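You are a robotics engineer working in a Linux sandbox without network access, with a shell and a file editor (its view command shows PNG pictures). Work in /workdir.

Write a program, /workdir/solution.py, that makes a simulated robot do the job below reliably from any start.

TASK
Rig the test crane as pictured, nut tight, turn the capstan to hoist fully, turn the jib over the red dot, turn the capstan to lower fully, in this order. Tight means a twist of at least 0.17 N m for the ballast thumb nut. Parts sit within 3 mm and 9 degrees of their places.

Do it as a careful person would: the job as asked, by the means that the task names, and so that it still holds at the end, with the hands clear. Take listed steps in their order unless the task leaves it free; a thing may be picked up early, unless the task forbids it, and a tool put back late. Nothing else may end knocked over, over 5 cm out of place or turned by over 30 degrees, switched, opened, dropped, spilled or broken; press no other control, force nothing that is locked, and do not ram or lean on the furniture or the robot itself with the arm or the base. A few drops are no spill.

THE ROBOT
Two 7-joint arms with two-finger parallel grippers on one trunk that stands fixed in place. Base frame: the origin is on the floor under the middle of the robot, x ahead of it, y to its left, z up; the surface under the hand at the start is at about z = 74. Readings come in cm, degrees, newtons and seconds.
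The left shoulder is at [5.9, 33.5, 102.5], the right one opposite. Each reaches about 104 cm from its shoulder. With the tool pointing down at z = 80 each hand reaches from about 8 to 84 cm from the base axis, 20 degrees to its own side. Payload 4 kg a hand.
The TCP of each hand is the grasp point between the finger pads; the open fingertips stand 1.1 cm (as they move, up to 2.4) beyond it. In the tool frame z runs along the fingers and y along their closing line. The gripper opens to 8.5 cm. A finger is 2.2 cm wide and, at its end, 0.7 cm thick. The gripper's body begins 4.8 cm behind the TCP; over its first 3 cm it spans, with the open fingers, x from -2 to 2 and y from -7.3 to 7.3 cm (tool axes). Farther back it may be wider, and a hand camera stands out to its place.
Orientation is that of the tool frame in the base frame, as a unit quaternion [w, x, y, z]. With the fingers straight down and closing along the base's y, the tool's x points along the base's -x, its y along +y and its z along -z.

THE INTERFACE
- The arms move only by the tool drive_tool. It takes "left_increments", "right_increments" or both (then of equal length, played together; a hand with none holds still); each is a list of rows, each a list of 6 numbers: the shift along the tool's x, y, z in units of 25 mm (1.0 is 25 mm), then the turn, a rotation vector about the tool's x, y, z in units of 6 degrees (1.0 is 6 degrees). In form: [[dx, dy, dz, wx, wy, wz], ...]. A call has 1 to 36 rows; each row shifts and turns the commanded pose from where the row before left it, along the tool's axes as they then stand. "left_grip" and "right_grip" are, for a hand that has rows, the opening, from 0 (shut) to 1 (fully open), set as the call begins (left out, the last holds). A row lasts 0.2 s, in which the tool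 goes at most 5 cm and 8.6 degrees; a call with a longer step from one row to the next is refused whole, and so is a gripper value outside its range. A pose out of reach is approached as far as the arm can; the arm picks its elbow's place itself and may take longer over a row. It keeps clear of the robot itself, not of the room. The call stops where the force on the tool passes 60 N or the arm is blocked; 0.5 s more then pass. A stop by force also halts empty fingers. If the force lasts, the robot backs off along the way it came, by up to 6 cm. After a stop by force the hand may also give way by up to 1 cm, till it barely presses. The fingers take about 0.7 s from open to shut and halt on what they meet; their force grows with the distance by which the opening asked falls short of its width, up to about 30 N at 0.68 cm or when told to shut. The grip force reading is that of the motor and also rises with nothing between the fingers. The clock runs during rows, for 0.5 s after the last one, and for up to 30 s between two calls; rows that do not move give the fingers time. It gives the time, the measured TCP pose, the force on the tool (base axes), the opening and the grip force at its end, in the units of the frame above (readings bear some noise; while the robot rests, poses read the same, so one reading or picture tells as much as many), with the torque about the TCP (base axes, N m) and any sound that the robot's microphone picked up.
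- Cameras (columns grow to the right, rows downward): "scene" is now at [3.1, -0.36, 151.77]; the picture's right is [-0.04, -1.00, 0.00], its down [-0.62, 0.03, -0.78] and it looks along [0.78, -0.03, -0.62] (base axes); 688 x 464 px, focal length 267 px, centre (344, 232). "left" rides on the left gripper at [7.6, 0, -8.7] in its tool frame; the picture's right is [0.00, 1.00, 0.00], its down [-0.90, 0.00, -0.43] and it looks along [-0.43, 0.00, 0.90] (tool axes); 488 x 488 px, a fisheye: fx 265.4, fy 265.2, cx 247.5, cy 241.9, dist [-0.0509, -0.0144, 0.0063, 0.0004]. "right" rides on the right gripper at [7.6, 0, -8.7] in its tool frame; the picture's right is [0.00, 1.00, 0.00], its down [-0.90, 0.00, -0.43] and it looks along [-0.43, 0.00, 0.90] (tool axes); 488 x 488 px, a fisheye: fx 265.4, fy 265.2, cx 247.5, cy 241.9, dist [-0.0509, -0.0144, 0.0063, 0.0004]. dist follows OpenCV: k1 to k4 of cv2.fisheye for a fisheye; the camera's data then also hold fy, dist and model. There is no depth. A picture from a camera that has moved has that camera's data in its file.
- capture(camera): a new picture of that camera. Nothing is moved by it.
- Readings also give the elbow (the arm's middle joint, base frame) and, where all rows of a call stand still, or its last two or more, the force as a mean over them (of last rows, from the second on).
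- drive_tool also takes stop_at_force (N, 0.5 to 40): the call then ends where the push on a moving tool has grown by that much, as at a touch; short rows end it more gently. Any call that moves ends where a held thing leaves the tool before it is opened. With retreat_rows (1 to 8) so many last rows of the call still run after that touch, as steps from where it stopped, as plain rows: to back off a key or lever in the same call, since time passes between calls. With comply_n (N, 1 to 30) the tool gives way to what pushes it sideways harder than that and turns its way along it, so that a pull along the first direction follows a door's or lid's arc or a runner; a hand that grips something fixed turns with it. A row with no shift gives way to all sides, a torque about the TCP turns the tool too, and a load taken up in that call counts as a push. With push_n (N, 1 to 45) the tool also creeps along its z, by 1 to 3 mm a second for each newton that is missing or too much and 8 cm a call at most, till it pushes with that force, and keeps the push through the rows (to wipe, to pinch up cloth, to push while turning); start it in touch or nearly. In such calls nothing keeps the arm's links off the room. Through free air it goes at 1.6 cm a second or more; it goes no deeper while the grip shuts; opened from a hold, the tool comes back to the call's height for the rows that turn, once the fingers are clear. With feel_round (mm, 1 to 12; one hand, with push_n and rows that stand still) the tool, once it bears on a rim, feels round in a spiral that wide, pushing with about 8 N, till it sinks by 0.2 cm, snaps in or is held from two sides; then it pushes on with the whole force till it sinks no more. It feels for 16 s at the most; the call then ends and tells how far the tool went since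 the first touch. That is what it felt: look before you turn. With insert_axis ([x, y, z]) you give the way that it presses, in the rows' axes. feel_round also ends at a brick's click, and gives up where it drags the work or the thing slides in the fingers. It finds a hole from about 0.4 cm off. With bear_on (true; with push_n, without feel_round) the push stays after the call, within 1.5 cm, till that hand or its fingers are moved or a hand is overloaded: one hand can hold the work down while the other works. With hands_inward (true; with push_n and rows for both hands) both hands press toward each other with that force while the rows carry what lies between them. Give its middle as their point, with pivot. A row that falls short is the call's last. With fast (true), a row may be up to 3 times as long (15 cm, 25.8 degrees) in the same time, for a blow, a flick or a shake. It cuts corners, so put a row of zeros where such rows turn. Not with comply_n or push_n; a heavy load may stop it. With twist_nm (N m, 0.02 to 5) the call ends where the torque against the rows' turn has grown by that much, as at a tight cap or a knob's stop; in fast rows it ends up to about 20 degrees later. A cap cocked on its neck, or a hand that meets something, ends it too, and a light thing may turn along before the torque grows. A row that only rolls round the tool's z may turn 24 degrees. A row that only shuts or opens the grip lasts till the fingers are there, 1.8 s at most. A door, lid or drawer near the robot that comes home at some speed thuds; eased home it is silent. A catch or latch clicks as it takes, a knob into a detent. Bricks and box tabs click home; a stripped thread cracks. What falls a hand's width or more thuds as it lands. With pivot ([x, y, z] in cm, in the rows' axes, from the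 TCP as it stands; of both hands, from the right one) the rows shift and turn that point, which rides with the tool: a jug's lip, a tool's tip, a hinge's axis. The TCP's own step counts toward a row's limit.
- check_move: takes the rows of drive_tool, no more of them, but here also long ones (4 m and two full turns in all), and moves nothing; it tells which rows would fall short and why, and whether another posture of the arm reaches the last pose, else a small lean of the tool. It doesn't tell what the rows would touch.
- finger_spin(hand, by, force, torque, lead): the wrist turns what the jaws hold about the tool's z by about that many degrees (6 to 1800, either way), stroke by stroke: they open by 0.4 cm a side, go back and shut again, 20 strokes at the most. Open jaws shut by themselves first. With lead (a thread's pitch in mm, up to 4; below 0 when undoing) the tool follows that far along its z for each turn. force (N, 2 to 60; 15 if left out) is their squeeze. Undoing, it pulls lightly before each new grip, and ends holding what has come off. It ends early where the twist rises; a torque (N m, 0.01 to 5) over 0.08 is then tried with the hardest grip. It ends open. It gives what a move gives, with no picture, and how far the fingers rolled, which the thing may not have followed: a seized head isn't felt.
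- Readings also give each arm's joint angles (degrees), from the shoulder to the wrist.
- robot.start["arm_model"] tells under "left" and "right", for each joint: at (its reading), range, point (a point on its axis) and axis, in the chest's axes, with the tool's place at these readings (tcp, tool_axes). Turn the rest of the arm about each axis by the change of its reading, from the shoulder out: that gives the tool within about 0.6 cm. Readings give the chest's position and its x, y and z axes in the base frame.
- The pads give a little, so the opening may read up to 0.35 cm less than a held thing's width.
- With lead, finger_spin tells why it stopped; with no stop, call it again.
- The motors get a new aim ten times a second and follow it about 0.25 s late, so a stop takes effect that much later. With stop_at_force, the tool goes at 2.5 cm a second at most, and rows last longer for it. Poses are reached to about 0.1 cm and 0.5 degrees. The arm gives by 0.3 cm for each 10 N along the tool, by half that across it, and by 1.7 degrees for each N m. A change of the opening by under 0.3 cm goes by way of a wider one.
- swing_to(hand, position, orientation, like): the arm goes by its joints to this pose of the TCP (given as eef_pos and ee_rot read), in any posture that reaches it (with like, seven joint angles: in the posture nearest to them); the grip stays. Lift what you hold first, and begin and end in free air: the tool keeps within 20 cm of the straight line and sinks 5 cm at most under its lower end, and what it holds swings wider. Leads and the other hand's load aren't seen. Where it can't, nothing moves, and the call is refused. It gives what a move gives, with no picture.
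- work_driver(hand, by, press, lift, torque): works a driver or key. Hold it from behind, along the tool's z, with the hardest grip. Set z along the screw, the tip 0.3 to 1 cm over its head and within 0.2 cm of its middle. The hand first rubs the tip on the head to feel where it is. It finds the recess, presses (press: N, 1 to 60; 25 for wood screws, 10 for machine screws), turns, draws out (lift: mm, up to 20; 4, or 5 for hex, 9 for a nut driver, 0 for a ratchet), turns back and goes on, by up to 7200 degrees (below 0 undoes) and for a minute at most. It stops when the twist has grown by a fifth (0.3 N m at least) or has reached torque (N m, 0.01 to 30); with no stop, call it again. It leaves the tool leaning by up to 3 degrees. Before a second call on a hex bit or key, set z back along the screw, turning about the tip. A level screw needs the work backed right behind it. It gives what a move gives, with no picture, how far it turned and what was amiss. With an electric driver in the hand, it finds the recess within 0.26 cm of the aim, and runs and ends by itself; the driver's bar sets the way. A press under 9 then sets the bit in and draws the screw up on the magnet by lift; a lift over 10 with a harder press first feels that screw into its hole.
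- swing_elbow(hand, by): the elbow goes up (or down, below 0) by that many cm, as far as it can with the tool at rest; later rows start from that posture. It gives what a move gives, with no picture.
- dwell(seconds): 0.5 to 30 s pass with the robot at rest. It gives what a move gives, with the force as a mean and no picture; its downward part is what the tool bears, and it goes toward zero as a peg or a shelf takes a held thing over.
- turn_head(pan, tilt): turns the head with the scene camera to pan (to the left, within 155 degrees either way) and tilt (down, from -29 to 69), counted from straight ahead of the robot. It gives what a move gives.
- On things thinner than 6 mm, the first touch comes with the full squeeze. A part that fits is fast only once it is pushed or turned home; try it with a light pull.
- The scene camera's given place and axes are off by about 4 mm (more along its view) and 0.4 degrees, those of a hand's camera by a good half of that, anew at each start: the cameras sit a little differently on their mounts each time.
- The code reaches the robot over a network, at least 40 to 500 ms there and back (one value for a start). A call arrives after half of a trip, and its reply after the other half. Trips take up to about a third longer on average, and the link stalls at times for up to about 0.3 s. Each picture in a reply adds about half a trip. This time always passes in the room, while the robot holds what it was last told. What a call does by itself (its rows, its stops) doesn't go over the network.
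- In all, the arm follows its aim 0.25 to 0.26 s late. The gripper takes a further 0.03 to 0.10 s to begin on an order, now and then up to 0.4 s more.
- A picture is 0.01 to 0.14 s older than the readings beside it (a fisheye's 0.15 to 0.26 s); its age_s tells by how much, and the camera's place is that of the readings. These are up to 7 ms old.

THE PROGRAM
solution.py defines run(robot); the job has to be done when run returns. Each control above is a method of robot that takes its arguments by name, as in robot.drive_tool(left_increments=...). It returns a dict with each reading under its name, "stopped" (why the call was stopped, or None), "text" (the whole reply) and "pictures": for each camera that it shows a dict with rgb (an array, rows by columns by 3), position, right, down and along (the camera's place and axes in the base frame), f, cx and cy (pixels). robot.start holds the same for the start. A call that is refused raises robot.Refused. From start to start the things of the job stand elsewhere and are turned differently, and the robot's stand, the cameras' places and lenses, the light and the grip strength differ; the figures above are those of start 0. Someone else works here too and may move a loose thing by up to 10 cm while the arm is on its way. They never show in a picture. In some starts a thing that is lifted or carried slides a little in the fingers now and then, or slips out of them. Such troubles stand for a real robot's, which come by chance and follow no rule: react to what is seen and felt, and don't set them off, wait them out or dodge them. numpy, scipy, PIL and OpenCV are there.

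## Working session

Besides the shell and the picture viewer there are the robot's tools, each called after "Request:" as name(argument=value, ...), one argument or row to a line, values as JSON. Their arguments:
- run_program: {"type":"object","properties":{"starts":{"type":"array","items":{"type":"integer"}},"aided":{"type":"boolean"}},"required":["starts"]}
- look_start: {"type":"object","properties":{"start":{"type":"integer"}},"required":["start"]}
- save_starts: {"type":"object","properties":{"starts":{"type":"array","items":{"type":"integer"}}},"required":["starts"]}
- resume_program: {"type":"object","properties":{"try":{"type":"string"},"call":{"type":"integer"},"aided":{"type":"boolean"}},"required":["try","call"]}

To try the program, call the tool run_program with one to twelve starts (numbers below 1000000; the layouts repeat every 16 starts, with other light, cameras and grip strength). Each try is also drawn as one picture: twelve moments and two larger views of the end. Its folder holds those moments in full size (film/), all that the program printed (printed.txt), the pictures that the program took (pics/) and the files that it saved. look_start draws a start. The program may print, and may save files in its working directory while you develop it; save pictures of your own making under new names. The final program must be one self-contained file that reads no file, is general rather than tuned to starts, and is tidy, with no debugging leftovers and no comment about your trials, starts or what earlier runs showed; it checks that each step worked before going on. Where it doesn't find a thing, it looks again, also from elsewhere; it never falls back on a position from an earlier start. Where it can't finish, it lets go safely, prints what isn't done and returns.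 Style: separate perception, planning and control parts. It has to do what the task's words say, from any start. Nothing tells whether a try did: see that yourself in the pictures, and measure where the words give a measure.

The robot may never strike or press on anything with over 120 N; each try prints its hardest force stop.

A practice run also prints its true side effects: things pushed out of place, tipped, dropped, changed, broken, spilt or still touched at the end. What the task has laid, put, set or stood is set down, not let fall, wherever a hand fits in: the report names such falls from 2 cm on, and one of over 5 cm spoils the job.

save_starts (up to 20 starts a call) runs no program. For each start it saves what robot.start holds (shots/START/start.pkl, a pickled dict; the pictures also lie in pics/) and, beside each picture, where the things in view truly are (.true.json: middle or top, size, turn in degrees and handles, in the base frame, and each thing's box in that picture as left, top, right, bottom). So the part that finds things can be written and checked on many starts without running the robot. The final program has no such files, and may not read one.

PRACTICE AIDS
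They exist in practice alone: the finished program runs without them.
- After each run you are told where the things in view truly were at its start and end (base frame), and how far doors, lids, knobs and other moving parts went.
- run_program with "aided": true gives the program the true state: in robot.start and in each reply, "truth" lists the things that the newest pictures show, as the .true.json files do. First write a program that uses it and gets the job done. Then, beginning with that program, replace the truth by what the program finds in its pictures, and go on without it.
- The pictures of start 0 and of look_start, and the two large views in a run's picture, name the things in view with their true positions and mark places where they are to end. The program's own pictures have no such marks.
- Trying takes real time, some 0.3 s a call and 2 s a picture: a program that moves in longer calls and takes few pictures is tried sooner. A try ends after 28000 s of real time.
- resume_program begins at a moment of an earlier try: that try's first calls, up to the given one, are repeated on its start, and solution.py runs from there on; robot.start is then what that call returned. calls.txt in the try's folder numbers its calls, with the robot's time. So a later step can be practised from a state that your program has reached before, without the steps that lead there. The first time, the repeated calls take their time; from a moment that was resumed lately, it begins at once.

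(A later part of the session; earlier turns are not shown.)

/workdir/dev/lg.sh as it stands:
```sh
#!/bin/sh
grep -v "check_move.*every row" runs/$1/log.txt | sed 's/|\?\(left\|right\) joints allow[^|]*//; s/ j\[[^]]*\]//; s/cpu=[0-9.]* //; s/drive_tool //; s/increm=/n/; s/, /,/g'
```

Request:
run_program(
  starts=[415,409,410,411,413,424,428,431,440,444,447,423],
  aided=true,
)

```text
start 415: the program ran to its end; ended at 1313 s after 696 calls; force stops 0; side effects: none; picture: runs/026_start415/film.png
truly, at the start (base frame, cm): ballast slab middle [71.3, 35.4, 74.6], turned -89.0 degrees; ballast slab middle [42.5, 35.3, 74.6], turned 54.0 degrees; ballast slab middle [57.0, 11.0, 75.2], turned -95.0 degrees; ballast thumb nut middle [63.2, 28.4, 75.3], turned -117.0 degrees; engine hood middle [50.5, 25.8, 76.2], turned 178.0 degrees; exhaust stack middle [49.0, 19.5, 76.5], turned 164.0 degrees; crane cab middle [59.6, 22.8, 76.6], turned 86.0 degrees; capstan knob middle [72.6, 27.1, 75.5], turned 11.0 degrees; capstan middle [57.5, -9.1, 82.1], turned to -0.0 degrees (shut 0.0, open 300.0); jib middle [57.5, -13.4, 83.7], turned to 0.0 degrees (shut 0.0, open 170.0); hoist rope middle [57.5, -27.3, 93.6], turned to -0.0 degrees (shut -60.0, open 60.0); hook block middle [57.5, -27.3, 80.0], slid to -0.0 (shut -0.1, open 8.2); crane test site middle [61.0, -12.5, 77.0], turned -90.0 degrees; crane parts board middle [61.0, 19.5, 74.7], turned -90.0 degrees; blue club t-shirt middle [55.5, -46.5, 77.1]
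truly, at the end (base frame, cm): ballast slab middle [49.9, -17.4, 83.7], turned -147.0 degrees; ballast slab middle [50.0, -17.4, 82.5], turned 33.0 degrees; ballast slab middle [49.9, -17.4, 81.3], turned -147.0 degrees; ballast thumb nut middle [50.0, -17.4, 85.0], turned -85.0 degrees; engine hood middle [57.1, -8.2, 82.3], turned 33.0 degrees; exhaust stack middle [58.1, -7.6, 85.0], turned -159.0 degrees; crane cab middle [61.8, -14.1, 82.7], turned 33.0 degrees; capstan knob middle [54.7, -14.4, 84.8], turned 130.0 degrees; capstan middle [54.7, -14.4, 82.1], turned to 0.3 degrees (shut 0.0, open 300.0); jib middle [58.2, -12.0, 83.7], turned to 123.2 degrees (shut 0.0, open 170.0); blue club t-shirt middle [55.5, -46.5, 77.1]; blue bench towel middle [39.5, 64.0, 75.6]; yellow duster middle [53.5, 60.9, 75.6]
truly, parts that move: capstan turns from 0 (shut) to 300 (open) degrees: -0 at the start, -0 to 299.2 on the way, 0.3 at the end; jib turns from 0 (shut) to 170 (open) degrees: 0 at the start, 0 to 123.2 on the way, 123.2 at the end; hoist rope turns from -60 (shut) to 60 (open) degrees: -0 at the start, -0.4 to 0.2 on the way, 0.2 at the end; hook block slides from -1 (shut) to 82 (open) mm: -0 at the start, -0 to 78.3 on the way, 0.1 at the end
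0 Now finding the crane.
107 Now fitting the ballast slab.
198 Now fitting the ballast slab.
292 Now fitting the ballast slab.
390 Now fitting the thumb nut.
657 Now fitting the engine hood.
762 Now fitting the exhaust stack.
863 Now fitting the cab.
963 Now fitting the capstan knob.
1058 Now hoisting.
1150 Now turning the jib.
1197 Now lowering.
1295 Now checking the crane.
1303 The crane is rigged and tested.
1312 calls 696 pics 121 cpu 48

start 409: the program ran to its end; ended at 1086 s after 724 calls; force stops 0; side effects: none; picture: runs/026_start409/film.png
truly, at the start (base frame, cm): ballast slab middle [75.3, 24.6, 74.9], turned -10.0 degrees; ballast slab middle [45.9, 21.6, 74.9], turned -67.0 degrees; ballast slab middle [67.4, 12.2, 75.2], turned 42.0 degrees; ballast thumb nut middle [44.8, 27.4, 74.7], turned -30.0 degrees; engine hood middle [56.0, 10.1, 76.2], turned -111.0 degrees; exhaust stack middle [65.6, 18.5, 76.5], turned 36.0 degrees; crane cab middle [47.6, 4.4, 76.4], turned 156.0 degrees; capstan knob middle [66.0, 24.5, 75.5], turned 65.0 degrees; capstan middle [57.5, -14.1, 82.1], turned to -0.0 degrees (shut 0.0, open 300.0); jib middle [57.5, -18.4, 83.7], turned to 0.0 degrees (shut 0.0, open 170.0); hoist rope middle [57.5, -32.3, 93.6], turned to -0.0 degrees (shut -60.0, open 60.0); crane parts board middle [61.0, 14.5, 74.7], turned -90.0 degrees; hook block middle [57.5, -32.3, 80.0], slid to -0.0 (shut -0.1, open 8.2); crane test site middle [61.0, -17.5, 77.0], turned -90.0 degrees
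truly, at the end (base frame, cm): ballast slab middle [49.8, -22.2, 83.7], turned -148.0 degrees; ballast slab middle [49.8, -22.2, 81.3], turned -148.0 degrees; ballast slab middle [49.9, -22.2, 82.5], turned 32.0 degrees; ballast thumb nut middle [49.9, -22.2, 85.0], turned 4.0 degrees; engine hood middle [57.2, -13.2, 82.3], turned 32.0 degrees; exhaust stack middle [58.2, -12.6, 85.0], turned 90.0 degrees; crane cab middle [61.8, -19.2, 82.7], turned 32.0 degrees; capstan knob middle [54.6, -19.3, 84.8], turned 16.0 degrees; capstan middle [54.6, -19.3, 82.1], turned to 0.6 degrees (shut 0.0, open 300.0); jib middle [58.2, -17.0, 83.7], turned to 121.8 degrees (shut 0.0, open 170.0); blue bench towel middle [39.5, 59.0, 75.6]; blue club t-shirt middle [55.5, -51.5, 77.1]; yellow duster middle [53.5, 55.9, 75.6]
truly, parts that move: capstan turns from 0 (shut) to 300 (open) degrees: -0 at the start, -0 to 299 on the way, 0.6 at the end; jib turns from 0 (shut) to 170 (open) degrees: 0 at the start, 0 to 121.8 on the way, 121.8 at the end; hoist rope turns from -60 (shut) to 60 (open) degrees: -0 at the start, -0.2 to 0.2 on the way, -0.1 at the end; hook block slides from -1 (shut) to 82 (open) mm: -0 at the start, -0 to 78.3 on the way, 0.1 at the end
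0 Now finding the crane.
90 Now fitting the ballast slab.
165 Now fitting the ballast slab.
244 Now fitting the ballast slab.
272 Setback: the ballast slab slipped out of the left hand.
322 Now fitting the thumb nut.
570 Now fitting the engine hood.
654 Now fitting the exhaust stack.
734 Now fitting the cab.
799 Now fitting the capstan knob.
885 Now hoisting.
956 Now turning the jib.
993 Now lowering.
1073 Now checking the crane.
1080 The crane is rigged and tested.
1086 calls 724 pics 122 cpu 48

start 410: the program ran to its end; ended at 1099 s after 795 calls; force stops 0; side effects: none; picture: runs/026_start410/film.png
truly, at the start (base frame, cm): ballast slab middle [71.9, 18.6, 75.2], turned -35.0 degrees; ballast slab middle [65.5, 33.7, 74.6], turned -96.0 degrees; ballast slab middle [53.0, 15.3, 75.0], turned 180.0 degrees; ballast thumb nut middle [61.0, 13.6, 75.3], turned 5.0 degrees; engine hood middle [79.2, 24.8, 75.9], turned -77.0 degrees; exhaust stack middle [42.9, 4.8, 75.9], turned 6.0 degrees; crane cab middle [76.3, 32.2, 76.0], turned -34.0 degrees; capstan knob middle [53.0, 24.0, 75.4], turned 129.0 degrees; capstan middle [62.5, -14.1, 82.1], turned to -0.0 degrees (shut 0.0, open 300.0); jib middle [62.5, -18.4, 83.7], turned to 0.0 degrees (shut 0.0, open 170.0); hoist rope middle [62.5, -32.3, 93.6], turned to -0.0 degrees (shut -60.0, open 60.0); hook block middle [62.5, -32.3, 80.0], slid to -0.0 (shut -0.1, open 8.2); crane test site middle [66.0, -17.5, 77.0], turned -90.0 degrees; blue club t-shirt middle [60.5, -51.5, 77.1]; crane parts board middle [66.0, 14.5, 74.7], turned -90.0 degrees
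truly, at the end (base frame, cm): ballast slab middle [54.8, -22.0, 82.5], turned 31.0 degrees; ballast slab middle [54.8, -22.1, 83.7], turned 31.0 degrees; ballast slab middle [54.7, -22.1, 81.3], turned -149.0 degrees; ballast thumb nut middle [54.8, -22.1, 85.0], turned 7.0 degrees; engine hood middle [62.3, -13.2, 82.3], turned 30.0 degrees; exhaust stack middle [63.3, -12.6, 85.0], turned 38.0 degrees; crane cab middle [66.8, -19.3, 82.7], turned 30.0 degrees; capstan knob middle [59.6, -19.2, 84.8], turned -115.0 degrees; capstan middle [59.6, -19.2, 82.1], turned to 1.0 degrees (shut 0.0, open 300.0); jib middle [63.2, -17.0, 83.7], turned to 120.6 degrees (shut 0.0, open 170.0); blue bench towel middle [44.5, 59.0, 75.6]; blue club t-shirt middle [60.5, -51.5, 77.1]; yellow duster middle [58.5, 55.8, 75.6]
truly, parts that move: capstan turns from 0 (shut) to 300 (open) degrees: -0 at the start, -0 to 299.3 on the way, 1 at the end; jib turns from 0 (shut) to 170 (open) degrees: 0 at the start, 0 to 120.6 on the way, 120.6 at the end; hoist rope turns from -60 (shut) to 60 (open) degrees: -0 at the start, -0.3 to 0.1 on the way, 0.1 at the end; hook block slides from -1 (shut) to 82 (open) mm: -0 at the start, -0 to 78.4 on the way, 0.3 at the end
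0 Now finding the crane.
117 Now fitting the ballast slab.
231 Now fitting the ballast slab.
304 Now fitting the ballast slab.
379 Now fitting the thumb nut.
623 Now fitting the engine hood.
708 Now fitting the exhaust stack.
748 Now fitting the cab.
826 Now fitting the capstan knob.
899 Now hoisting.
975 Now turning the jib.
1011 Now lowering.
1085 Now checking the crane.
1090 The crane is rigged and tested.
1099 calls 795 pics 126 cpu 50

start 411: the program ran to its end; ended at 1232 s after 658 calls; force stops 0; side effects: none; picture: runs/026_start411/film.png
truly, at the start (base frame, cm): ballast slab middle [66.9, 3.7, 75.2], turned -154.0 degrees; ballast slab middle [45.9, 8.3, 74.6], turned -127.0 degrees; ballast slab middle [86.2, 17.3, 74.6], turned 130.0 degrees; ballast thumb nut middle [56.0, -2.4, 75.3], turned 150.0 degrees; engine hood middle [48.8, 0.9, 75.6], turned 69.0 degrees; exhaust stack middle [64.2, -7.4, 75.9], turned 90.0 degrees; crane cab middle [67.8, 20.3, 76.0], turned -17.0 degrees; capstan knob middle [55.8, 16.1, 75.2], turned 174.0 degrees; capstan middle [62.5, -24.1, 82.1], turned to -0.0 degrees (shut 0.0, open 300.0); jib middle [62.5, -28.4, 83.7], turned to 0.0 degrees (shut 0.0, open 170.0); hoist rope middle [62.5, -42.3, 93.6], turned to -0.0 degrees (shut -60.0, open 60.0); hook block middle [62.5, -42.3, 80.0], slid to -0.0 (shut -0.1, open 8.2); crane test site middle [66.0, -27.5, 77.0], turned -90.0 degrees; crane parts board middle [66.0, 4.5, 74.7], turned -90.0 degrees
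truly, at the end (base frame, cm): ballast slab middle [55.0, -32.3, 82.5], turned -147.0 degrees; ballast slab middle [54.9, -32.3, 81.3], turned -147.0 degrees; ballast slab middle [55.0, -32.3, 83.7], turned -147.0 degrees; ballast thumb nut middle [54.9, -32.3, 85.0], turned 66.0 degrees; engine hood middle [62.1, -23.2, 82.3], turned 32.0 degrees; exhaust stack middle [63.2, -22.6, 85.0], turned 121.0 degrees; crane cab middle [66.8, -29.1, 82.7], turned 33.0 degrees; capstan knob middle [59.7, -29.3, 84.8], turned -50.0 degrees; capstan middle [59.7, -29.3, 82.1], turned to 0.5 degrees (shut 0.0, open 300.0); jib middle [63.2, -27.0, 83.7], turned to 122.7 degrees (shut 0.0, open 170.0); blue bench towel middle [44.5, 49.0, 75.6]; yellow duster middle [58.5, 45.9, 75.6]; blue club t-shirt middle [60.5, -61.5, 77.1]; crane test site middle [66.0, -27.5, 77.0], turned -90.0 degrees
truly, parts that move: capstan turns from 0 (shut) to 300 (open) degrees: -0 at the start, -0 to 299.3 on the way, 0.5 at the end; jib turns from 0 (shut) to 170 (open) degrees: 0 at the start, 0 to 122.7 on the way, 122.7 at the end; hoist rope turns from -60 (shut) to 60 (open) degrees: -0 at the start, -0.1 to 0.1 on the way, -0.1 at the end; hook block slides from -1 (shut) to 82 (open) mm: -0 at the start, -0 to 78.3 on the way, 0.1 at the end
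0 Now finding the crane.
123 Now fitting the ballast slab.
186 Now fitting the ballast slab.
310 Now fitting the ballast slab.
431 Now fitting the thumb nut.
657 Now fitting the engine hood.
715 Now fitting the exhaust stack.
770 Now fitting the cab.
878 Now fitting the capstan knob.
980 Now hoisting.
1070 Now turning the jib.
1121 Now lowering.
1216 Now checking the crane.
1225 The crane is rigged and tested.
1232 calls 658 pics 111 cpu 38

start 413: the program ran to its end; ended at 1152 s after 679 calls; force stops 0; side effects: none; picture: runs/026_start413/film.png
truly, at the start (base frame, cm): ballast slab middle [41.3, 33.1, 74.6], turned -136.0 degrees; ballast slab middle [79.0, 29.1, 75.1], turned -95.0 degrees; ballast slab middle [86.7, 36.3, 74.6], turned -61.0 degrees; ballast thumb nut middle [46.7, 17.3, 74.7], turned 28.0 degrees; engine hood middle [70.8, 40.0, 75.6], turned -169.0 degrees; exhaust stack middle [67.7, 9.9, 76.5], turned 165.0 degrees; crane cab middle [48.6, 10.6, 76.0], turned -85.0 degrees; capstan knob middle [56.4, 9.4, 75.5], turned 80.0 degrees; capstan middle [62.5, -9.1, 82.1], turned to -0.0 degrees (shut 0.0, open 300.0); jib middle [62.5, -13.4, 83.7], turned to 0.0 degrees (shut 0.0, open 170.0); hoist rope middle [62.5, -27.3, 93.6], turned to -0.0 degrees (shut -60.0, open 60.0); hook block middle [62.5, -27.3, 80.0], slid to -0.0 (shut -0.1, open 8.2); crane parts board middle [66.0, 19.5, 74.7], turned -90.0 degrees; crane test site middle [66.0, -12.5, 77.0], turned -90.0 degrees; blue club t-shirt middle [60.5, -46.5, 77.1]; yellow duster middle [58.5, 60.8, 75.6]
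truly, at the end (base frame, cm): ballast slab middle [54.8, -17.3, 81.3], turned -148.0 degrees; ballast slab middle [54.8, -17.3, 82.5], turned -148.0 degrees; ballast slab middle [54.8, -17.3, 83.7], turned 32.0 degrees; ballast thumb nut middle [54.9, -17.3, 85.0], turned 28.0 degrees; engine hood middle [62.2, -8.2, 82.3], turned 32.0 degrees; exhaust stack middle [63.2, -7.6, 85.0], turned 45.0 degrees; crane cab middle [66.8, -14.2, 82.7], turned 31.0 degrees; capstan knob middle [59.6, -14.3, 84.8], turned 108.0 degrees; capstan middle [59.6, -14.3, 82.1], turned to 0.3 degrees (shut 0.0, open 300.0); jib middle [63.2, -12.0, 83.7], turned to 122.4 degrees (shut 0.0, open 170.0); blue bench towel middle [44.5, 64.0, 75.6]; blue club t-shirt middle [60.5, -46.5, 77.1]; yellow duster middle [58.5, 60.8, 75.6]
truly, parts that move: capstan turns from 0 (shut) to 300 (open) degrees: -0 at the start, -0 to 299.1 on the way, 0.3 at the end; jib turns from 0 (shut) to 170 (open) degrees: 0 at the start, 0 to 122.4 on the way, 122.4 at the end; hoist rope turns from -60 (shut) to 60 (open) degrees: -0 at the start, -0.4 to 0.4 on the way, -0.2 at the end; hook block slides from -1 (shut) to 82 (open) mm: -0 at the start, -0 to 78.3 on the way, 0.1 at the end
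0 Now finding the crane.
109 Now fitting the ballast slab.
130 Setback: the left hand didn't get a proper hold of the ballast slab.
221 Now fitting the ballast slab.
310 Now fitting the ballast slab.
403 Now fitting the thumb nut.
619 Now fitting the engine hood.
707 Now fitting the exhaust stack.
800 Now fitting the cab.
848 Now fitting the capstan knob.
940 Now hoisting.
1010 Now turning the jib.
1051 Now lowering.
1139 Now checking the crane.
1146 The crane is rigged and tested.
1152 calls 679 pics 122 cpu 45

start 424: the program ran to its end; ended at 1575 s after 859 calls; force stops 0; side effects: none; picture: runs/026_start424/film.png
truly, at the start (base frame, cm): ballast slab middle [57.2, 36.7, 74.6], turned -76.0 degrees; ballast slab middle [65.0, 10.9, 75.2], turned 175.0 degrees; ballast slab middle [71.4, 28.6, 75.2], turned -144.0 degrees; ballast thumb nut middle [72.3, 35.1, 74.7], turned -32.0 degrees; engine hood middle [41.9, 22.2, 75.6], turned 60.0 degrees; exhaust stack middle [58.9, 16.7, 76.5], turned -72.0 degrees; crane cab middle [45.9, 9.7, 75.3], turned 116.0 degrees; capstan knob middle [53.2, 8.5, 75.4], turned 70.0 degrees; capstan middle [57.5, -9.1, 82.1], turned to -0.0 degrees (shut 0.0, open 300.0); jib middle [57.5, -13.4, 83.7], turned to 0.0 degrees (shut 0.0, open 170.0); crane parts board middle [61.0, 19.5, 74.7], turned -90.0 degrees; hook block middle [57.5, -27.3, 80.0], slid to -0.0 (shut -0.1, open 8.2); crane test site middle [61.0, -12.5, 77.0], turned -90.0 degrees; leaflet middle [86.1, 6.1, 87.3], turned -91.0 degrees; blue club t-shirt middle [55.5, -46.5, 77.1]
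truly, at the end (base frame, cm): ballast slab middle [49.8, -17.2, 82.5], turned -148.0 degrees; ballast slab middle [49.9, -17.2, 81.3], turned -148.0 degrees; ballast slab middle [49.8, -17.2, 83.7], turned -148.0 degrees; ballast thumb nut middle [49.9, -17.3, 85.0], turned -80.0 degrees; engine hood middle [57.2, -8.2, 82.3], turned 32.0 degrees; exhaust stack middle [58.2, -7.6, 85.0], turned -41.0 degrees; crane cab middle [61.8, -14.1, 82.7], turned 32.0 degrees; capstan knob middle [54.6, -14.3, 84.8], turned 110.0 degrees; capstan middle [54.6, -14.3, 82.1], turned to -0.0 degrees (shut 0.0, open 300.0); jib middle [58.2, -12.0, 83.7], turned to 122.2 degrees (shut 0.0, open 170.0); blue club t-shirt middle [55.5, -46.5, 77.1]; blue bench towel middle [39.5, 64.0, 75.6]; yellow duster middle [53.5, 60.9, 75.6]
truly, parts that move: capstan turns from 0 (shut) to 300 (open) degrees: -0 at the start, -0 to 300 on the way, -0 at the end; jib turns from 0 (shut) to 170 (open) degrees: 0 at the start, 0 to 122.2 on the way, 122.2 at the end; hook block slides from -1 (shut) to 82 (open) mm: -0 at the start, -0 to 78.5 on the way, -0 at the end; hoist rope turns from -60 (shut) to 60 (open) degrees: -0 at the start, -0 to 0.2 on the way, 0 at the end
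0 Now finding the crane.
130 Now fitting the ballast slab.
236 Now fitting the ballast slab.
342 Now fitting the ballast slab.
447 Now fitting the thumb nut.
720 Now fitting the engine hood.
836 Setback: the engine hood wasn't heard to snap home.
923 Now fitting the exhaust stack.
933 Setback: the right hand fell short of its aim.
1055 Now fitting the cab.
1207 Now fitting the capstan knob.
1299 Now hoisting.
1400 Now turning the jib.
1455 Now lowering.
1557 Now checking the crane.
1567 The crane is rigged and tested.
1574 calls 859 pics 129 cpu 49

start 428: the program ran to its end; ended at 1071 s after 766 calls; force stops 0; side effects: none; picture: runs/026_start428/film.png
truly, at the start (base frame, cm): ballast slab middle [72.4, 30.7, 75.1], turned -13.0 degrees; ballast slab middle [65.9, 30.6, 75.1], turned 166.0 degrees; ballast slab middle [46.6, 16.1, 75.0], turned 102.0 degrees; ballast thumb nut middle [57.5, 38.2, 74.7], turned 19.0 degrees; engine hood middle [39.0, 24.4, 75.6], turned 12.0 degrees; exhaust stack middle [69.0, 18.2, 76.5], turned 171.0 degrees; crane cab middle [54.6, 29.6, 76.6], turned -117.0 degrees; capstan knob middle [51.1, 23.7, 75.5], turned 122.0 degrees; capstan middle [57.5, -9.1, 82.1], turned to -0.0 degrees (shut 0.0, open 300.0); jib middle [57.5, -13.4, 83.7], turned to 0.0 degrees (shut 0.0, open 170.0); hoist rope middle [57.5, -27.3, 93.6], turned to -0.0 degrees (shut -60.0, open 60.0); crane parts board middle [61.0, 19.5, 74.7], turned -90.0 degrees; hook block middle [57.5, -27.3, 80.0], slid to -0.0 (shut -0.1, open 8.2); crane test site middle [61.0, -12.5, 77.0], turned -90.0 degrees; leaflet middle [87.3, 5.5, 87.3], turned -91.0 degrees; blue club t-shirt middle [55.5, -46.5, 77.1]
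truly, at the end (base frame, cm): ballast slab middle [49.6, -17.0, 83.7], turned 30.0 degrees; ballast slab middle [49.6, -17.0, 82.5], turned 30.0 degrees; ballast slab middle [49.6, -17.0, 81.3], turned 30.0 degrees; ballast thumb nut middle [49.7, -17.0, 85.0], turned 40.0 degrees; engine hood middle [57.3, -8.2, 82.3], turned 30.0 degrees; exhaust stack middle [58.4, -7.6, 85.0], turned 54.0 degrees; crane cab middle [61.7, -14.3, 82.7], turned 30.0 degrees; capstan knob middle [54.5, -14.2, 84.8], turned 63.0 degrees; capstan middle [54.5, -14.2, 82.1], turned to 0.4 degrees (shut 0.0, open 300.0); jib middle [58.2, -12.0, 83.7], turned to 119.9 degrees (shut 0.0, open 170.0); blue club t-shirt middle [55.5, -46.5, 77.1]; blue bench towel middle [39.5, 64.0, 75.6]; yellow duster middle [53.5, 60.8, 75.6]
truly, parts that move: capstan turns from 0 (shut) to 300 (open) degrees: -0 at the start, -0 to 299.3 on the way, 0.4 at the end; jib turns from 0 (shut) to 170 (open) degrees: 0 at the start, 0 to 120 on the way, 119.9 at the end; hoist rope turns from -60 (shut) to 60 (open) degrees: -0 at the start, -0.2 to 0.2 on the way, 0.2 at the end; hook block slides from -1 (shut) to 82 (open) mm: -0 at the start, -0 to 78.4 on the way, 0.1 at the end
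0 Now finding the crane.
90 Now fitting the ballast slab.
165 Now fitting the ballast slab.
239 Now fitting the ballast slab.
313 Now fitting the thumb nut.
551 Now fitting the engine hood.
596 Setback: the engine hood isn't where it was seen.
641 Now fitting the exhaust stack.
717 Now fitting the cab.
790 Now fitting the capstan knob.
868 Now hoisting.
939 Now turning the jib.
977 Now lowering.
1058 Now checking the crane.
1064 The crane is rigged and tested.
1071 calls 766 pics 125 cpu 51

start 431: the program ran to its end; ended at 1133 s after 784 calls; force stops 0; side effects: none; picture: runs/026_start431/film.png
truly, at the start (base frame, cm): ballast slab middle [71.3, 35.4, 74.6], turned -89.0 degrees; ballast slab middle [42.5, 35.3, 74.6], turned 54.0 degrees; ballast slab middle [57.0, 11.0, 75.2], turned -95.0 degrees; ballast thumb nut middle [63.2, 28.4, 75.3], turned -117.0 degrees; engine hood middle [50.5, 25.8, 76.2], turned 178.0 degrees; exhaust stack middle [49.0, 19.5, 76.5], turned 164.0 degrees; crane cab middle [59.6, 22.7, 76.6], turned 86.0 degrees; capstan knob middle [72.6, 27.1, 75.5], turned 11.0 degrees; capstan middle [57.5, -9.1, 82.1], turned to -0.0 degrees (shut 0.0, open 300.0); jib middle [57.5, -13.4, 83.7], turned to 0.0 degrees (shut 0.0, open 170.0); hoist rope middle [57.5, -27.3, 93.6], turned to -0.0 degrees (shut -60.0, open 60.0); crane parts board middle [61.0, 19.5, 74.7], turned -90.0 degrees; hook block middle [57.5, -27.3, 80.0], slid to -0.0 (shut -0.1, open 8.2); crane test site middle [61.0, -12.5, 77.0], turned -90.0 degrees; blue club t-shirt middle [55.5, -46.5, 77.1]; yellow duster middle [53.5, 60.8, 75.6]
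truly, at the end (base frame, cm): ballast slab middle [49.7, -17.0, 83.7], turned -150.0 degrees; ballast slab middle [49.6, -17.0, 82.5], turned 30.0 degrees; ballast slab middle [49.6, -17.0, 81.3], turned -150.0 degrees; ballast thumb nut middle [49.7, -17.0, 85.0], turned -90.0 degrees; engine hood middle [57.3, -8.2, 82.3], turned 29.0 degrees; exhaust stack middle [58.4, -7.6, 85.0], turned 44.0 degrees; crane cab middle [61.7, -14.3, 82.7], turned 30.0 degrees; capstan knob middle [54.6, -14.2, 84.8], turned 107.0 degrees; capstan middle [54.6, -14.2, 82.1], turned to 0.0 degrees (shut 0.0, open 300.0); jib middle [58.3, -12.0, 83.7], turned to 119.8 degrees (shut 0.0, open 170.0); blue club t-shirt middle [55.5, -46.5, 77.1]; blue bench towel middle [39.5, 64.0, 75.6]; yellow duster middle [53.5, 60.8, 75.6]
truly, parts that move: capstan turns from 0 (shut) to 300 (open) degrees: -0 at the start, -0 to 299.7 on the way, 0 at the end; jib turns from 0 (shut) to 170 (open) degrees: 0 at the start, 0 to 122.4 on the way, 119.8 at the end; hoist rope turns from -60 (shut) to 60 (open) degrees: -0 at the start, -0.3 to 0.2 on the way, 0.1 at the end; hook block slides from -1 (shut) to 82 (open) mm: -0 at the start, -0 to 78.5 on the way, 0 at the end
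0 Now finding the crane.
87 Now fitting the ballast slab.
160 Now fitting the ballast slab.
249 Now fitting the ballast slab.
322 Now fitting the thumb nut.
564 Now fitting the engine hood.
655 Now fitting the exhaust stack.
738 Now fitting the cab.
783 Setback: the cab isn't where it was seen.
833 Now fitting the capstan knob.
898 Setback: the capstan knob slipped out of the right hand.
938 Now hoisting.
1009 Now turning the jib.
1044 Now lowering.
1120 Now checking the crane.
1126 The crane is rigged and tested.
1133 calls 784 pics 128 cpu 50

start 440: the program ran to its end; ended at 1165 s after 765 calls; force stops 0; side effects: none; picture: runs/026_start440/film.png
truly, at the start (base frame, cm): ballast slab middle [57.2, 36.7, 74.6], turned -76.0 degrees; ballast slab middle [65.0, 10.9, 75.2], turned 175.0 degrees; ballast slab middle [71.4, 28.6, 75.2], turned -144.0 degrees; ballast thumb nut middle [72.3, 35.1, 74.7], turned -32.0 degrees; engine hood middle [41.9, 22.2, 75.6], turned 60.0 degrees; exhaust stack middle [58.9, 16.7, 76.5], turned -72.0 degrees; crane cab middle [45.9, 9.7, 75.3], turned 116.0 degrees; capstan knob middle [53.2, 8.5, 75.4], turned 70.0 degrees; capstan middle [57.5, -9.1, 82.1], turned to -0.0 degrees (shut 0.0, open 300.0); jib middle [57.5, -13.4, 83.7], turned to 0.0 degrees (shut 0.0, open 170.0); hoist rope middle [57.5, -27.3, 93.6], turned to -0.0 degrees (shut -60.0, open 60.0); hook block middle [57.5, -27.3, 80.0], slid to -0.0 (shut -0.1, open 8.2); crane parts board middle [61.0, 19.5, 74.7], turned -90.0 degrees; crane test site middle [61.0, -12.5, 77.0], turned -90.0 degrees; blue club t-shirt middle [55.5, -46.5, 77.1]; leaflet middle [86.1, 6.1, 87.3], turned -91.0 degrees
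truly, at the end (base frame, cm): ballast slab middle [49.8, -17.3, 82.5], turned -148.0 degrees; ballast slab middle [49.9, -17.2, 81.3], turned -147.0 degrees; ballast slab middle [49.9, -17.2, 83.7], turned -148.0 degrees; ballast thumb nut middle [49.9, -17.3, 85.0], turned 51.0 degrees; engine hood middle [57.2, -8.2, 82.3], turned 32.0 degrees; exhaust stack middle [58.2, -7.6, 85.0], turned -40.0 degrees; crane cab middle [61.8, -14.1, 82.7], turned 32.0 degrees; capstan knob middle [54.6, -14.3, 84.8], turned 71.0 degrees; capstan middle [54.6, -14.3, 82.1], turned to 1.3 degrees (shut 0.0, open 300.0); jib middle [58.2, -12.0, 83.7], turned to 122.3 degrees (shut 0.0, open 170.0); blue club t-shirt middle [55.5, -46.5, 77.1]; blue bench towel middle [39.5, 64.0, 75.6]; yellow duster middle [53.5, 60.9, 75.6]
truly, parts that move: capstan turns from 0 (shut) to 300 (open) degrees: -0 at the start, -0 to 299.5 on the way, 1.3 at the end; jib turns from 0 (shut) to 170 (open) degrees: 0 at the start, 0 to 122.3 on the way, 122.3 at the end; hoist rope turns from -60 (shut) to 60 (open) degrees: -0 at the start, -0.2 to 0.2 on the way, 0.2 at the end; hook block slides from -1 (shut) to 82 (open) mm: -0 at the start, -0 to 78.4 on the way, 0.3 at the end
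0 Now finding the crane.
89 Now fitting the ballast slab.
160 Now fitting the ballast slab.
235 Now fitting the ballast slab.
308 Now fitting the thumb nut.
613 Now fitting the engine hood.
664 Setback: the engine hood has been moved.
708 Now fitting the exhaust stack.
788 Now fitting the cab.
818 Setback: the right hand has no free way to its aim.
905 Now fitting the capstan knob.
969 Now hoisting.
1037 Now turning the jib.
1076 Now lowering.
1155 Now checking the crane.
1159 The crane is rigged and tested.
1165 calls 764 pics 126 cpu 51

start 444: the program ran to its end; ended at 1424 s after 946 calls; force stops 0; side effects: none; picture: runs/026_start444/film.png
truly, at the start (base frame, cm): ballast slab middle [72.4, 30.7, 75.1], turned -13.0 degrees; ballast slab middle [65.9, 30.6, 75.1], turned 166.0 degrees; ballast slab middle [46.6, 16.1, 75.0], turned 102.0 degrees; ballast thumb nut middle [57.5, 38.3, 74.7], turned 19.0 degrees; engine hood middle [39.0, 24.4, 75.6], turned 12.0 degrees; exhaust stack middle [69.0, 18.2, 76.5], turned 172.0 degrees; crane cab middle [54.6, 29.6, 76.6], turned -116.0 degrees; capstan knob middle [51.1, 23.7, 75.5], turned 122.0 degrees; capstan middle [57.5, -9.1, 82.1], turned to -0.0 degrees (shut 0.0, open 300.0); jib middle [57.5, -13.4, 83.7], turned to 0.0 degrees (shut 0.0, open 170.0); hoist rope middle [57.5, -27.3, 93.6], turned to -0.0 degrees (shut -60.0, open 60.0); crane parts board middle [61.0, 19.5, 74.7], turned -90.0 degrees; hook block middle [57.5, -27.3, 80.0], slid to -0.0 (shut -0.1, open 8.2); crane test site middle [61.0, -12.5, 77.0], turned -90.0 degrees
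truly, at the end (base frame, cm): ballast slab middle [49.7, -17.1, 83.7], turned 31.0 degrees; ballast slab middle [49.8, -17.1, 82.5], turned 31.0 degrees; ballast slab middle [49.7, -17.1, 81.3], turned 31.0 degrees; ballast thumb nut middle [49.8, -17.1, 85.0], turned 42.0 degrees; engine hood middle [57.3, -8.2, 82.3], turned 31.0 degrees; exhaust stack middle [58.3, -7.6, 85.0], turned 36.0 degrees; crane cab middle [61.8, -14.3, 82.7], turned 30.0 degrees; capstan knob middle [54.6, -14.2, 84.8], turned -177.0 degrees; capstan middle [54.6, -14.2, 82.1], turned to 0.8 degrees (shut 0.0, open 300.0); jib middle [58.3, -12.0, 83.7], turned to 120.6 degrees (shut 0.0, open 170.0); blue club t-shirt middle [55.5, -46.5, 77.1]; blue bench towel middle [39.5, 64.0, 75.6]; yellow duster middle [53.5, 60.9, 75.6]
truly, parts that move: capstan turns from 0 (shut) to 300 (open) degrees: -0 at the start, -0 to 299.4 on the way, 0.8 at the end; jib turns from 0 (shut) to 170 (open) degrees: 0 at the start, 0 to 121.5 on the way, 120.6 at the end; hoist rope turns from -60 (shut) to 60 (open) degrees: -0 at the start, -0.1 to 0.1 on the way, -0 at the end; hook block slides from -1 (shut) to 82 (open) mm: -0 at the start, -0 to 78.4 on the way, 0.2 at the end
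0 Now finding the crane.
116 Now fitting the ballast slab.
251 Now fitting the ballast slab.
345 Now fitting the ballast slab.
376 Setback: the left hand didn't get a proper hold of the ballast slab.
441 Setback: the ballast slab slipped out of the right hand.
487 Now fitting the thumb nut.
738 Now fitting the engine hood.
768 Setback: the engine hood slipped out of the left hand.
920 Now fitting the exhaust stack.
1014 Now fitting the cab.
1101 Now fitting the capstan knob.
1192 Now hoisting.
1278 Now turning the jib.
1321 Now lowering.
1410 Now checking the crane.
1417 The crane is rigged and tested.
1424 calls 946 pics 142 cpu 61

start 447: the program ran to its end; ended at 1333 s after 864 calls; force stops 0; side effects: none; picture: runs/026_start447/film.png
truly, at the start (base frame, cm): ballast slab middle [71.3, 35.4, 74.6], turned -89.0 degrees; ballast slab middle [42.5, 35.3, 74.6], turned 54.0 degrees; ballast slab middle [57.0, 11.0, 75.2], turned -95.0 degrees; ballast thumb nut middle [63.2, 28.4, 75.3], turned -117.0 degrees; engine hood middle [50.5, 25.8, 76.2], turned 178.0 degrees; exhaust stack middle [49.0, 19.5, 76.5], turned 164.0 degrees; crane cab middle [59.6, 22.8, 76.6], turned 86.0 degrees; capstan knob middle [72.6, 27.1, 75.5], turned 11.0 degrees; capstan middle [57.5, -9.1, 82.1], turned to -0.0 degrees (shut 0.0, open 300.0); jib middle [57.5, -13.4, 83.7], turned to 0.0 degrees (shut 0.0, open 170.0); hoist rope middle [57.5, -27.3, 93.6], turned to -0.0 degrees (shut -60.0, open 60.0); hook block middle [57.5, -27.3, 80.0], slid to -0.0 (shut -0.1, open 8.2); crane parts board middle [61.0, 19.5, 74.7], turned -90.0 degrees; crane test site middle [61.0, -12.5, 77.0], turned -90.0 degrees; blue club t-shirt middle [55.5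, -46.5, 77.1]
truly, at the end (base frame, cm): ballast slab middle [49.9, -17.3, 83.7], turned -147.0 degrees; ballast slab middle [49.9, -17.3, 82.5], turned 33.0 degrees; ballast slab middle [49.9, -17.3, 81.3], turned -148.0 degrees; ballast thumb nut middle [49.9, -17.4, 85.0], turned -129.0 degrees; engine hood middle [57.1, -8.2, 82.3], turned 33.0 degrees; exhaust stack middle [58.1, -7.6, 85.0], turned 92.0 degrees; crane cab middle [61.8, -14.1, 82.7], turned 33.0 degrees; capstan knob middle [54.7, -14.3, 84.8], turned 127.0 degrees; capstan middle [54.7, -14.3, 82.1], turned to 0.1 degrees (shut 0.0, open 300.0); jib middle [58.2, -12.0, 83.7], turned to 122.8 degrees (shut 0.0, open 170.0); blue club t-shirt middle [55.5, -46.5, 77.1]; blue bench towel middle [39.5, 64.0, 75.6]; yellow duster middle [53.5, 60.9, 75.6]
truly, parts that move: capstan turns from 0 (shut) to 300 (open) degrees: -0 at the start, -0 to 299.3 on the way, 0.1 at the end; jib turns from 0 (shut) to 170 (open) degrees: 0 at the start, 0 to 122.8 on the way, 122.8 at the end; hoist rope turns from -60 (shut) to 60 (open) degrees: -0 at the start, -0.1 to 0.3 on the way, 0.2 at the end; hook block slides from -1 (shut) to 82 (open) mm: -0 at the start, -0 to 78.4 on the way, 0 at the end
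0 Now finding the crane.
95 Now fitting the ballast slab.
176 Now fitting the ballast slab.
262 Now fitting the ballast slab.
349 Now fitting the thumb nut.
376 Setback: the thumb nut slipped out of the left hand.
638 Now fitting the engine hood.
667 Setback: the engine hood slipped out of the left hand.
731 Now fitting the exhaust stack.
799 Setback: the exhaust stack slipped out of the right hand.
932 Now fitting the cab.
1022 Now fitting the capstan knob.
1110 Now hoisting.
1192 Now turning the jib.
1234 Now lowering.
1318 Now checking the crane.
1325 The crane is rigged and tested.
1333 calls 864 pics 144 cpu 55

start 423: the program ran to its end; ended at 1432 s after 886 calls; force stops 0; side effects: none; picture: runs/026_start423/film.png
truly, at the start (base frame, cm): ballast slab middle [47.4, 27.9, 74.6], turned -113.0 degrees; ballast slab middle [71.5, 15.7, 75.2], turned -6.0 degrees; ballast slab middle [81.2, 31.7, 74.6], turned 110.0 degrees; ballast thumb nut middle [79.9, 8.8, 75.2], turned 73.0 degrees; engine hood middle [60.7, 19.1, 76.2], turned -15.0 degrees; exhaust stack middle [52.6, 20.5, 75.9], turned 63.0 degrees; crane cab middle [64.6, 32.8, 75.3], turned -147.0 degrees; capstan knob middle [79.3, 24.8, 75.3], turned -165.0 degrees; capstan middle [62.5, -9.1, 82.1], turned to -0.0 degrees (shut 0.0, open 300.0); jib middle [62.5, -13.4, 83.7], turned to 0.0 degrees (shut 0.0, open 170.0); hoist rope middle [62.5, -27.3, 93.6], turned to -0.0 degrees (shut -60.0, open 60.0); crane parts board middle [66.0, 19.5, 74.7], turned -90.0 degrees; hook block middle [62.5, -27.3, 80.0], slid to -0.0 (shut -0.1, open 8.2); crane test site middle [66.0, -12.5, 77.0], turned -90.0 degrees
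truly, at the end (base frame, cm): ballast slab middle [54.7, -17.0, 81.3], turned -150.0 degrees; ballast slab middle [54.7, -17.1, 82.5], turned 31.0 degrees; ballast slab middle [54.7, -17.0, 83.7], turned -151.0 degrees; ballast thumb nut middle [54.8, -17.1, 85.0], turned -130.0 degrees; engine hood middle [62.3, -8.2, 82.3], turned 31.0 degrees; exhaust stack middle [63.3, -7.6, 85.0], turned 90.0 degrees; crane cab middle [66.7, -14.3, 82.7], turned 31.0 degrees; capstan knob middle [59.6, -14.2, 84.8], turned -78.0 degrees; capstan middle [59.6, -14.2, 82.1], turned to 1.2 degrees (shut 0.0, open 300.0); jib middle [63.2, -12.0, 83.7], turned to 120.6 degrees (shut 0.0, open 170.0); blue bench towel middle [44.5, 64.0, 75.6]; blue club t-shirt middle [60.5, -46.5, 77.1]; yellow duster middle [58.5, 60.8, 75.6]
truly, parts that move: capstan turns from 0 (shut) to 300 (open) degrees: -0 at the start, -0 to 299 on the way, 1.2 at the end; jib turns from 0 (shut) to 170 (open) degrees: 0 at the start, 0 to 120.6 on the way, 120.6 at the end; hoist rope turns from -60 (shut) to 60 (open) degrees: -0 at the start, -0.5 to 0.9 on the way, 0 at the end; hook block slides from -1 (shut) to 82 (open) mm: -0 at the start, -0 to 78.3 on the way, 0.3 at the end
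0 Now finding the crane.
98 Now fitting the ballast slab.
194 Now fitting the ballast slab.
304 Now fitting the ballast slab.
429 Now fitting the thumb nut.
767 Now fitting the engine hood.
866 Now fitting the exhaust stack.
965 Now fitting the cab.
1087 Now fitting the capstan knob.
1188 Now hoisting.
1281 Now turning the jib.
1328 Now lowering.
1418 Now checking the crane.
1426 The crane is rigged and tested.
1432 calls 886 pics 126 cpu 49
```

```bash
cd /workdir && cp clean.py dev/solution_026.py; sh dev/lg.sh 026_start424 | awk '/fitting the engine hood/{p=1} /fell short/{print; exit} p' | awk '/fit_held/{q=1} q' | grep -v "capture\|settle\|ease" | cut -c1-190 | sed 's/ M\[[^]]*\]//' | head -90
```

```text
   * fit_held engine hood [60.99,-6.83,91.92] yaw -101.1 tilt 0.2 ERR [-0.11,0.07,-0.18] tyaw -101.0 ttilt 0 score 23.4 col 0.99 rim 0.61 shown 1.00 HELD d[-0.11,-0.01,0.05,-0.03,-0.01,0.04]
   * refind crane [57.55,-12.45,80.68] yaw -89.8 tilt 0.0 ERR [0.05,0.05,-0.02] tyaw 0.2 ttilt None score 300.1 col 1.00 rim 0.75 shown 0.67
401 t=803.1 fit>line_up>go>travel r n5 -> [61.47,-14.57,94.07,0.11,0.23,0.23] F[-0.4,-0.2,0.2] w5.01 
402 t=804.7 fit>line_up>go>travel r n3 -> [61.51,-14.41,85.35,-0.0,0.23,0.23] F[0.5,0.2,0.1] w5.01 
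   * fit_held engine hood [61.24,-14.4,84.33] yaw -89.8 tilt 0.3 ERR [-0.06,0.0,-0.17] tyaw -90.0 ttilt 0 score 20.3 col 0.99 rim 0.49 shown 1.00 HELD d[-0.07,-0.01,0.0,-0.07,-0.04,0.03]
405 t=809.4 insert>engage>lower>feel r n8 stop_a=4.0 -> [61.74,-14.4,83.85,0.0,-0.34,0.23] F[-0.4,-0.4,0.3] w5.01 |stopped in row 6 (right hand): TOUCH
   * lower 0.5487353527548038
406 t=811.2 insert>engage>press_home>press r n4 push_n=7.0 -> [61.78,-14.37,83.83,-0.11,-0.34,0.23] F[-0.9,-1.2,8.4] w5.01 
408 t=814.3 insert>engage>press_home>press r n4 push_n=12.0 -> [61.85,-14.34,83.77,0.0,-0.46,0.23] F[-2.1,-1.4,11.4] w5.01 
410 t=817.2 insert>engage>press_home>press r n4 push_n=18.0 -> [61.87,-14.4,83.18,0.12,-0.57,0.23] F[0.0,-1.4,10.9] w5.01 
412 t=822.0 engage>press_home>resists_pull>feel r n13 stop_a=3.0 -> [61.69,-14.48,84.06,0.0,-0.34,0.23] F[-0.5,0.3,-0.4] w5.01 
413 t=824.3 engage>press_home>lower>feel r n6 stop_a=4.0 -> [61.67,-14.47,83.1,0.12,-0.34,0.23] F[-1.0,2.0,2.2] w5.01 
   * lower -0.20126464724519622
414 t=826.1 insert>engage>press_home>press r n4 push_n=7.0 -> [61.6,-14.47,82.96,0.12,-0.46,0.23] F[-2.5,-0.3,7.0] w5.01 
416 t=829.2 insert>engage>press_home>press r n4 push_n=12.0 -> [61.64,-14.42,82.96,0.12,-0.46,0.34] F[-3.6,-0.4,11.6] w5.01 
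418 t=832.2 insert>engage>press_home>press r n4 push_n=18.0 -> [61.63,-14.41,82.81,0.23,-0.57,0.46] F[-3.2,0.1,15.1] w5.01 
420 t=836.0 engage>press_home>resists_pull>feel r n13 stop_a=3.0 -> [61.59,-14.51,82.84,0.23,-0.23,0.34] F[0.7,0.9,0.6] w5.01 |stopped in row 8 (right hand): TOUCH
##### Setback: the engine hood wasn't heard to snap home.
421 t=838.3 empty_hand>feel r n7 stop_a=5.0 -> [61.52,-14.62,84.02,0.23,-0.23,0.46] F[-0.3,-0.1,0.9] w5.01 
424 t=843.1 empty_hand>set_down>go>travel r n13 -> [38.96,-0.15,93.92,0.14,0.21,60.0] F[0.7,0.3,-0.8] w5.01 
425 t=845.2 empty_hand>set_down>go>travel r n5 -> [38.66,-0.04,79.06,-0.1,-0.06,59.9] F[0.1,-0.5,-0.8] w5.01 
426 t=849.9 empty_hand>set_down>feel r n20 stop_a=3.0 -> [38.34,-0.32,76.16,-0.1,-0.06,60.26] F[-0.4,-0.4,-0.4] w5.01 |stopped in row 18 (right hand): TOUCH
428 t=853.1 empty_hand>set_down>withdraw r n4 -> [38.25,-0.4,80.72,-0.1,-0.06,60.41] F[0.5,0.4,0.2] w6.50 
430 t=856.2 fit>gap_on_peg>views>travel r n8 grip=0.12 -> [54.9,-11.49,91.21,0.26,-0.01,48.77] F[-0.7,0.8,0.3] w0.98 
433 t=860.1 fit>gap_on_peg>views>travel r n7 grip=0.12 -> [65.14,-20.28,92.62,-0.26,0.01,49.03] F[-0.2,-0.5,-0.4] w0.98 
434 t=861.6 fit>gap_on_peg>views>travel r n2 -> [65.21,-20.39,91.29,-0.26,0.01,49.03] F[-0.1,-0.1,0.3] w0.98 
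   * refind crane [57.54,-12.5,80.67] yaw -90.1 tilt 0.0 ERR [0.04,-0.0,-0.03] tyaw 0.1 ttilt None score 694.6 col 0.97 rim 0.75 shown 0.68
   * fit_on_peg engine hood [61.18,-14.68,81.69] yaw -91.2 tilt 0.3 ERR [22.98,-14.08,6.09] tyaw -30.0 ttilt 0 score 11.1 col 0.72 rim 0.27 shown 0.96
   * gap_on_peg None
437 t=866.0 advance>inspect>views>travel r n10 grip=0.12 -> [41.37,-6.85,94.74,0.11,0.04,46.01] F[0.2,0.0,-0.7] w0.98 
438 t=867.7 advance>inspect>views>travel r n4 -> [41.75,-6.97,84.43,-0.11,-0.04,45.54] F[-0.8,0.4,0.2] w0.98 
441 t=871.0 advance>inspect>views>travel r n5 grip=0.12 -> [32.18,3.03,84.56,0.3,-0.12,46.05] F[0.4,-0.4,-0.3] w0.98 
442 t=872.4 advance>inspect>views>travel r n2 -> [31.93,2.77,84.28,-0.18,0.42,45.54] F[0.1,-1.1,0.1] w0.98 
   * recognise engine hood [38.14,-0.56,75.54] yaw -29.6 tilt 0.2 ERR [-0.06,0.04,-0.06] tyaw -30.0 ttilt 0 score 57.9 col 0.84 rim 0.88 shown 1.00
445 t=875.9 advance>take>pick>travel r n3 grip=0.85 -> [38.04,-0.54,82.37,0.21,-0.14,60.41] F[-0.3,-0.1,0.3] w7.17 
446 t=877.3 advance>take>pick>travel r n2 -> [38.02,-0.58,80.78,-0.14,-0.21,60.41] F[0.3,-0.4,-0.2] w7.17 
   * judge engine hood [38.13,-0.58,75.52] yaw -29.6 tilt 0.2 ERR [-0.07,0.02,-0.08] tyaw -30.0 ttilt 0 score 32.0 col 0.92 rim 0.86 shown 1.00
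449 t=882.2 advance>take>pick>feel r n8 stop_a=4.0 -> [38.25,-0.5,76.59,0.1,0.06,60.26] F[-0.6,-0.1,0.6] w7.17 
450 t=884.1 take>pick>grip>set_fingers r n1 grip=0.0 -> [38.26,-0.48,76.63,0.21,-0.14,60.26] F[-0.7,-0.9,0.2] w5.01 
452 t=888.2 fit>line_up>views>travel r n13 -> [61.28,-6.75,92.89,0.01,0.11,-10.78] F[0.2,-0.5,-0.3] w5.01 
453 t=889.7 fit>line_up>views>travel r n2 -> [61.27,-6.96,93.06,0.01,0.11,-11.25] F[-1.1,-0.7,-0.2] w5.01 
   * fit_held engine hood [61.04,-6.9,91.84] yaw -101.3 tilt 0.2 ERR [-0.06,-0.0,-0.16] tyaw -101.0 ttilt 0 score 24.0 col 1.00 rim 0.63 shown 1.00 HELD d[-0.13,-0.01,0.17,-0.03,-0.03,0.03]
   * refind crane [57.53,-12.49,80.68] yaw -90.0 tilt 0.0 ERR [0.03,0.01,-0.02] tyaw 0.1 ttilt None score 300.3 col 1.00 rim 0.75 shown 0.67
456 t=893.2 fit>line_up>go>travel r n5 -> [61.27,-14.28,94.28,-0.11,-0.23,0.23] F[0.5,0.7,-0.7] w5.01 
457 t=894.8 fit>line_up>go>travel r n3 -> [62.06,-14.56,85.73,-0.11,-0.23,0.11] F[0.1,0.7,0.1] w5.01 
   * fit_held engine hood [61.94,-14.55,84.61] yaw -89.9 tilt 0.3 ERR [0.04,0.05,-0.09] tyaw -90.0 ttilt 0 score 20.9 col 1.00 rim 0.48 shown 1.00 HELD d[-0.03,-0.01,0.07,-0.07,-0.01,0.06]
463 t=902.9 insert>engage>lower>feel r n8 stop_a=4.0 -> [61.44,-14.64,83.98,0.46,0.23,0.23] F[-0.8,0.9,-0.2] w5.01 |stopped in row 5 (right hand): TOUCH
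   * lower 0.5818128880580389
464 t=904.8 insert>engage>press_home>press r n4 push_n=7.0 -> [61.56,-14.69,83.99,0.69,0.23,0.23] F[-1.9,-0.7,7.0] w5.01 
466 t=907.7 insert>engage>press_home>press r n4 push_n=12.0 -> [61.46,-14.52,83.26,0.46,0.23,-0.23] F[-0.5,2.7,2.6] w5.01 |heard: snap
   * engage True
469 t=912.7 fit>withdraw r n4 -> [61.36,-14.62,87.74,0.23,0.11,-0.34] F[-1.0,-0.2,-1.7] w5.83 
471 t=915.5 fit>gap_on_peg>views>travel r n6 grip=0.12 -> [60.75,-7.55,95.1,0.01,0.11,-10.55] F[0.1,-0.2,0.4] w1.04 
472 t=916.9 fit>gap_on_peg>views>travel r n2 -> [60.71,-7.35,91.42,0.01,0.11,-11.14] F[1.0,0.3,-0.3] w1.04 
475 t=921.8 fit>gap_on_peg>views>travel r n13 grip=0.12 -> [68.23,-14.0,91.1,0.16,-0.02,-101.03] F[0.1,-1.1,0.5] w1.04 
476 t=923.3 fit>gap_on_peg>views>travel r n2 -> [68.38,-13.79,91.22,0.16,-0.02,-101.03] F[0.7,-0.7,0.5] w1.04 
   * refind crane [57.55,-12.47,80.69] yaw -89.9 tilt 0.0 ERR [0.05,0.03,-0.01] tyaw 0.0 ttilt None score 604.6 col 0.99 rim 0.74 shown 0.64
   * fit_on_peg engine hood [61.35,-14.45,82.35] yaw -89.0 tilt 1.5 ERR [0.05,0.05,0.05] tyaw -90.0 ttilt 0 score 51.8 col 1.00 rim 0.60 shown 1.00
   * gap_on_peg 0.07190593438734538
##### Now fitting the exhaust stack.
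479 t=933.3 use>park>go>travel r n19 -> [68.23,-13.71,106.26,0.17,-0.75,-101.03] F[0.0,0.2,-0.4] w1.04 right hand out of reach,approached as far as the arm can: row 6 (row
##### Setback: the right hand fell short of its aim.
```

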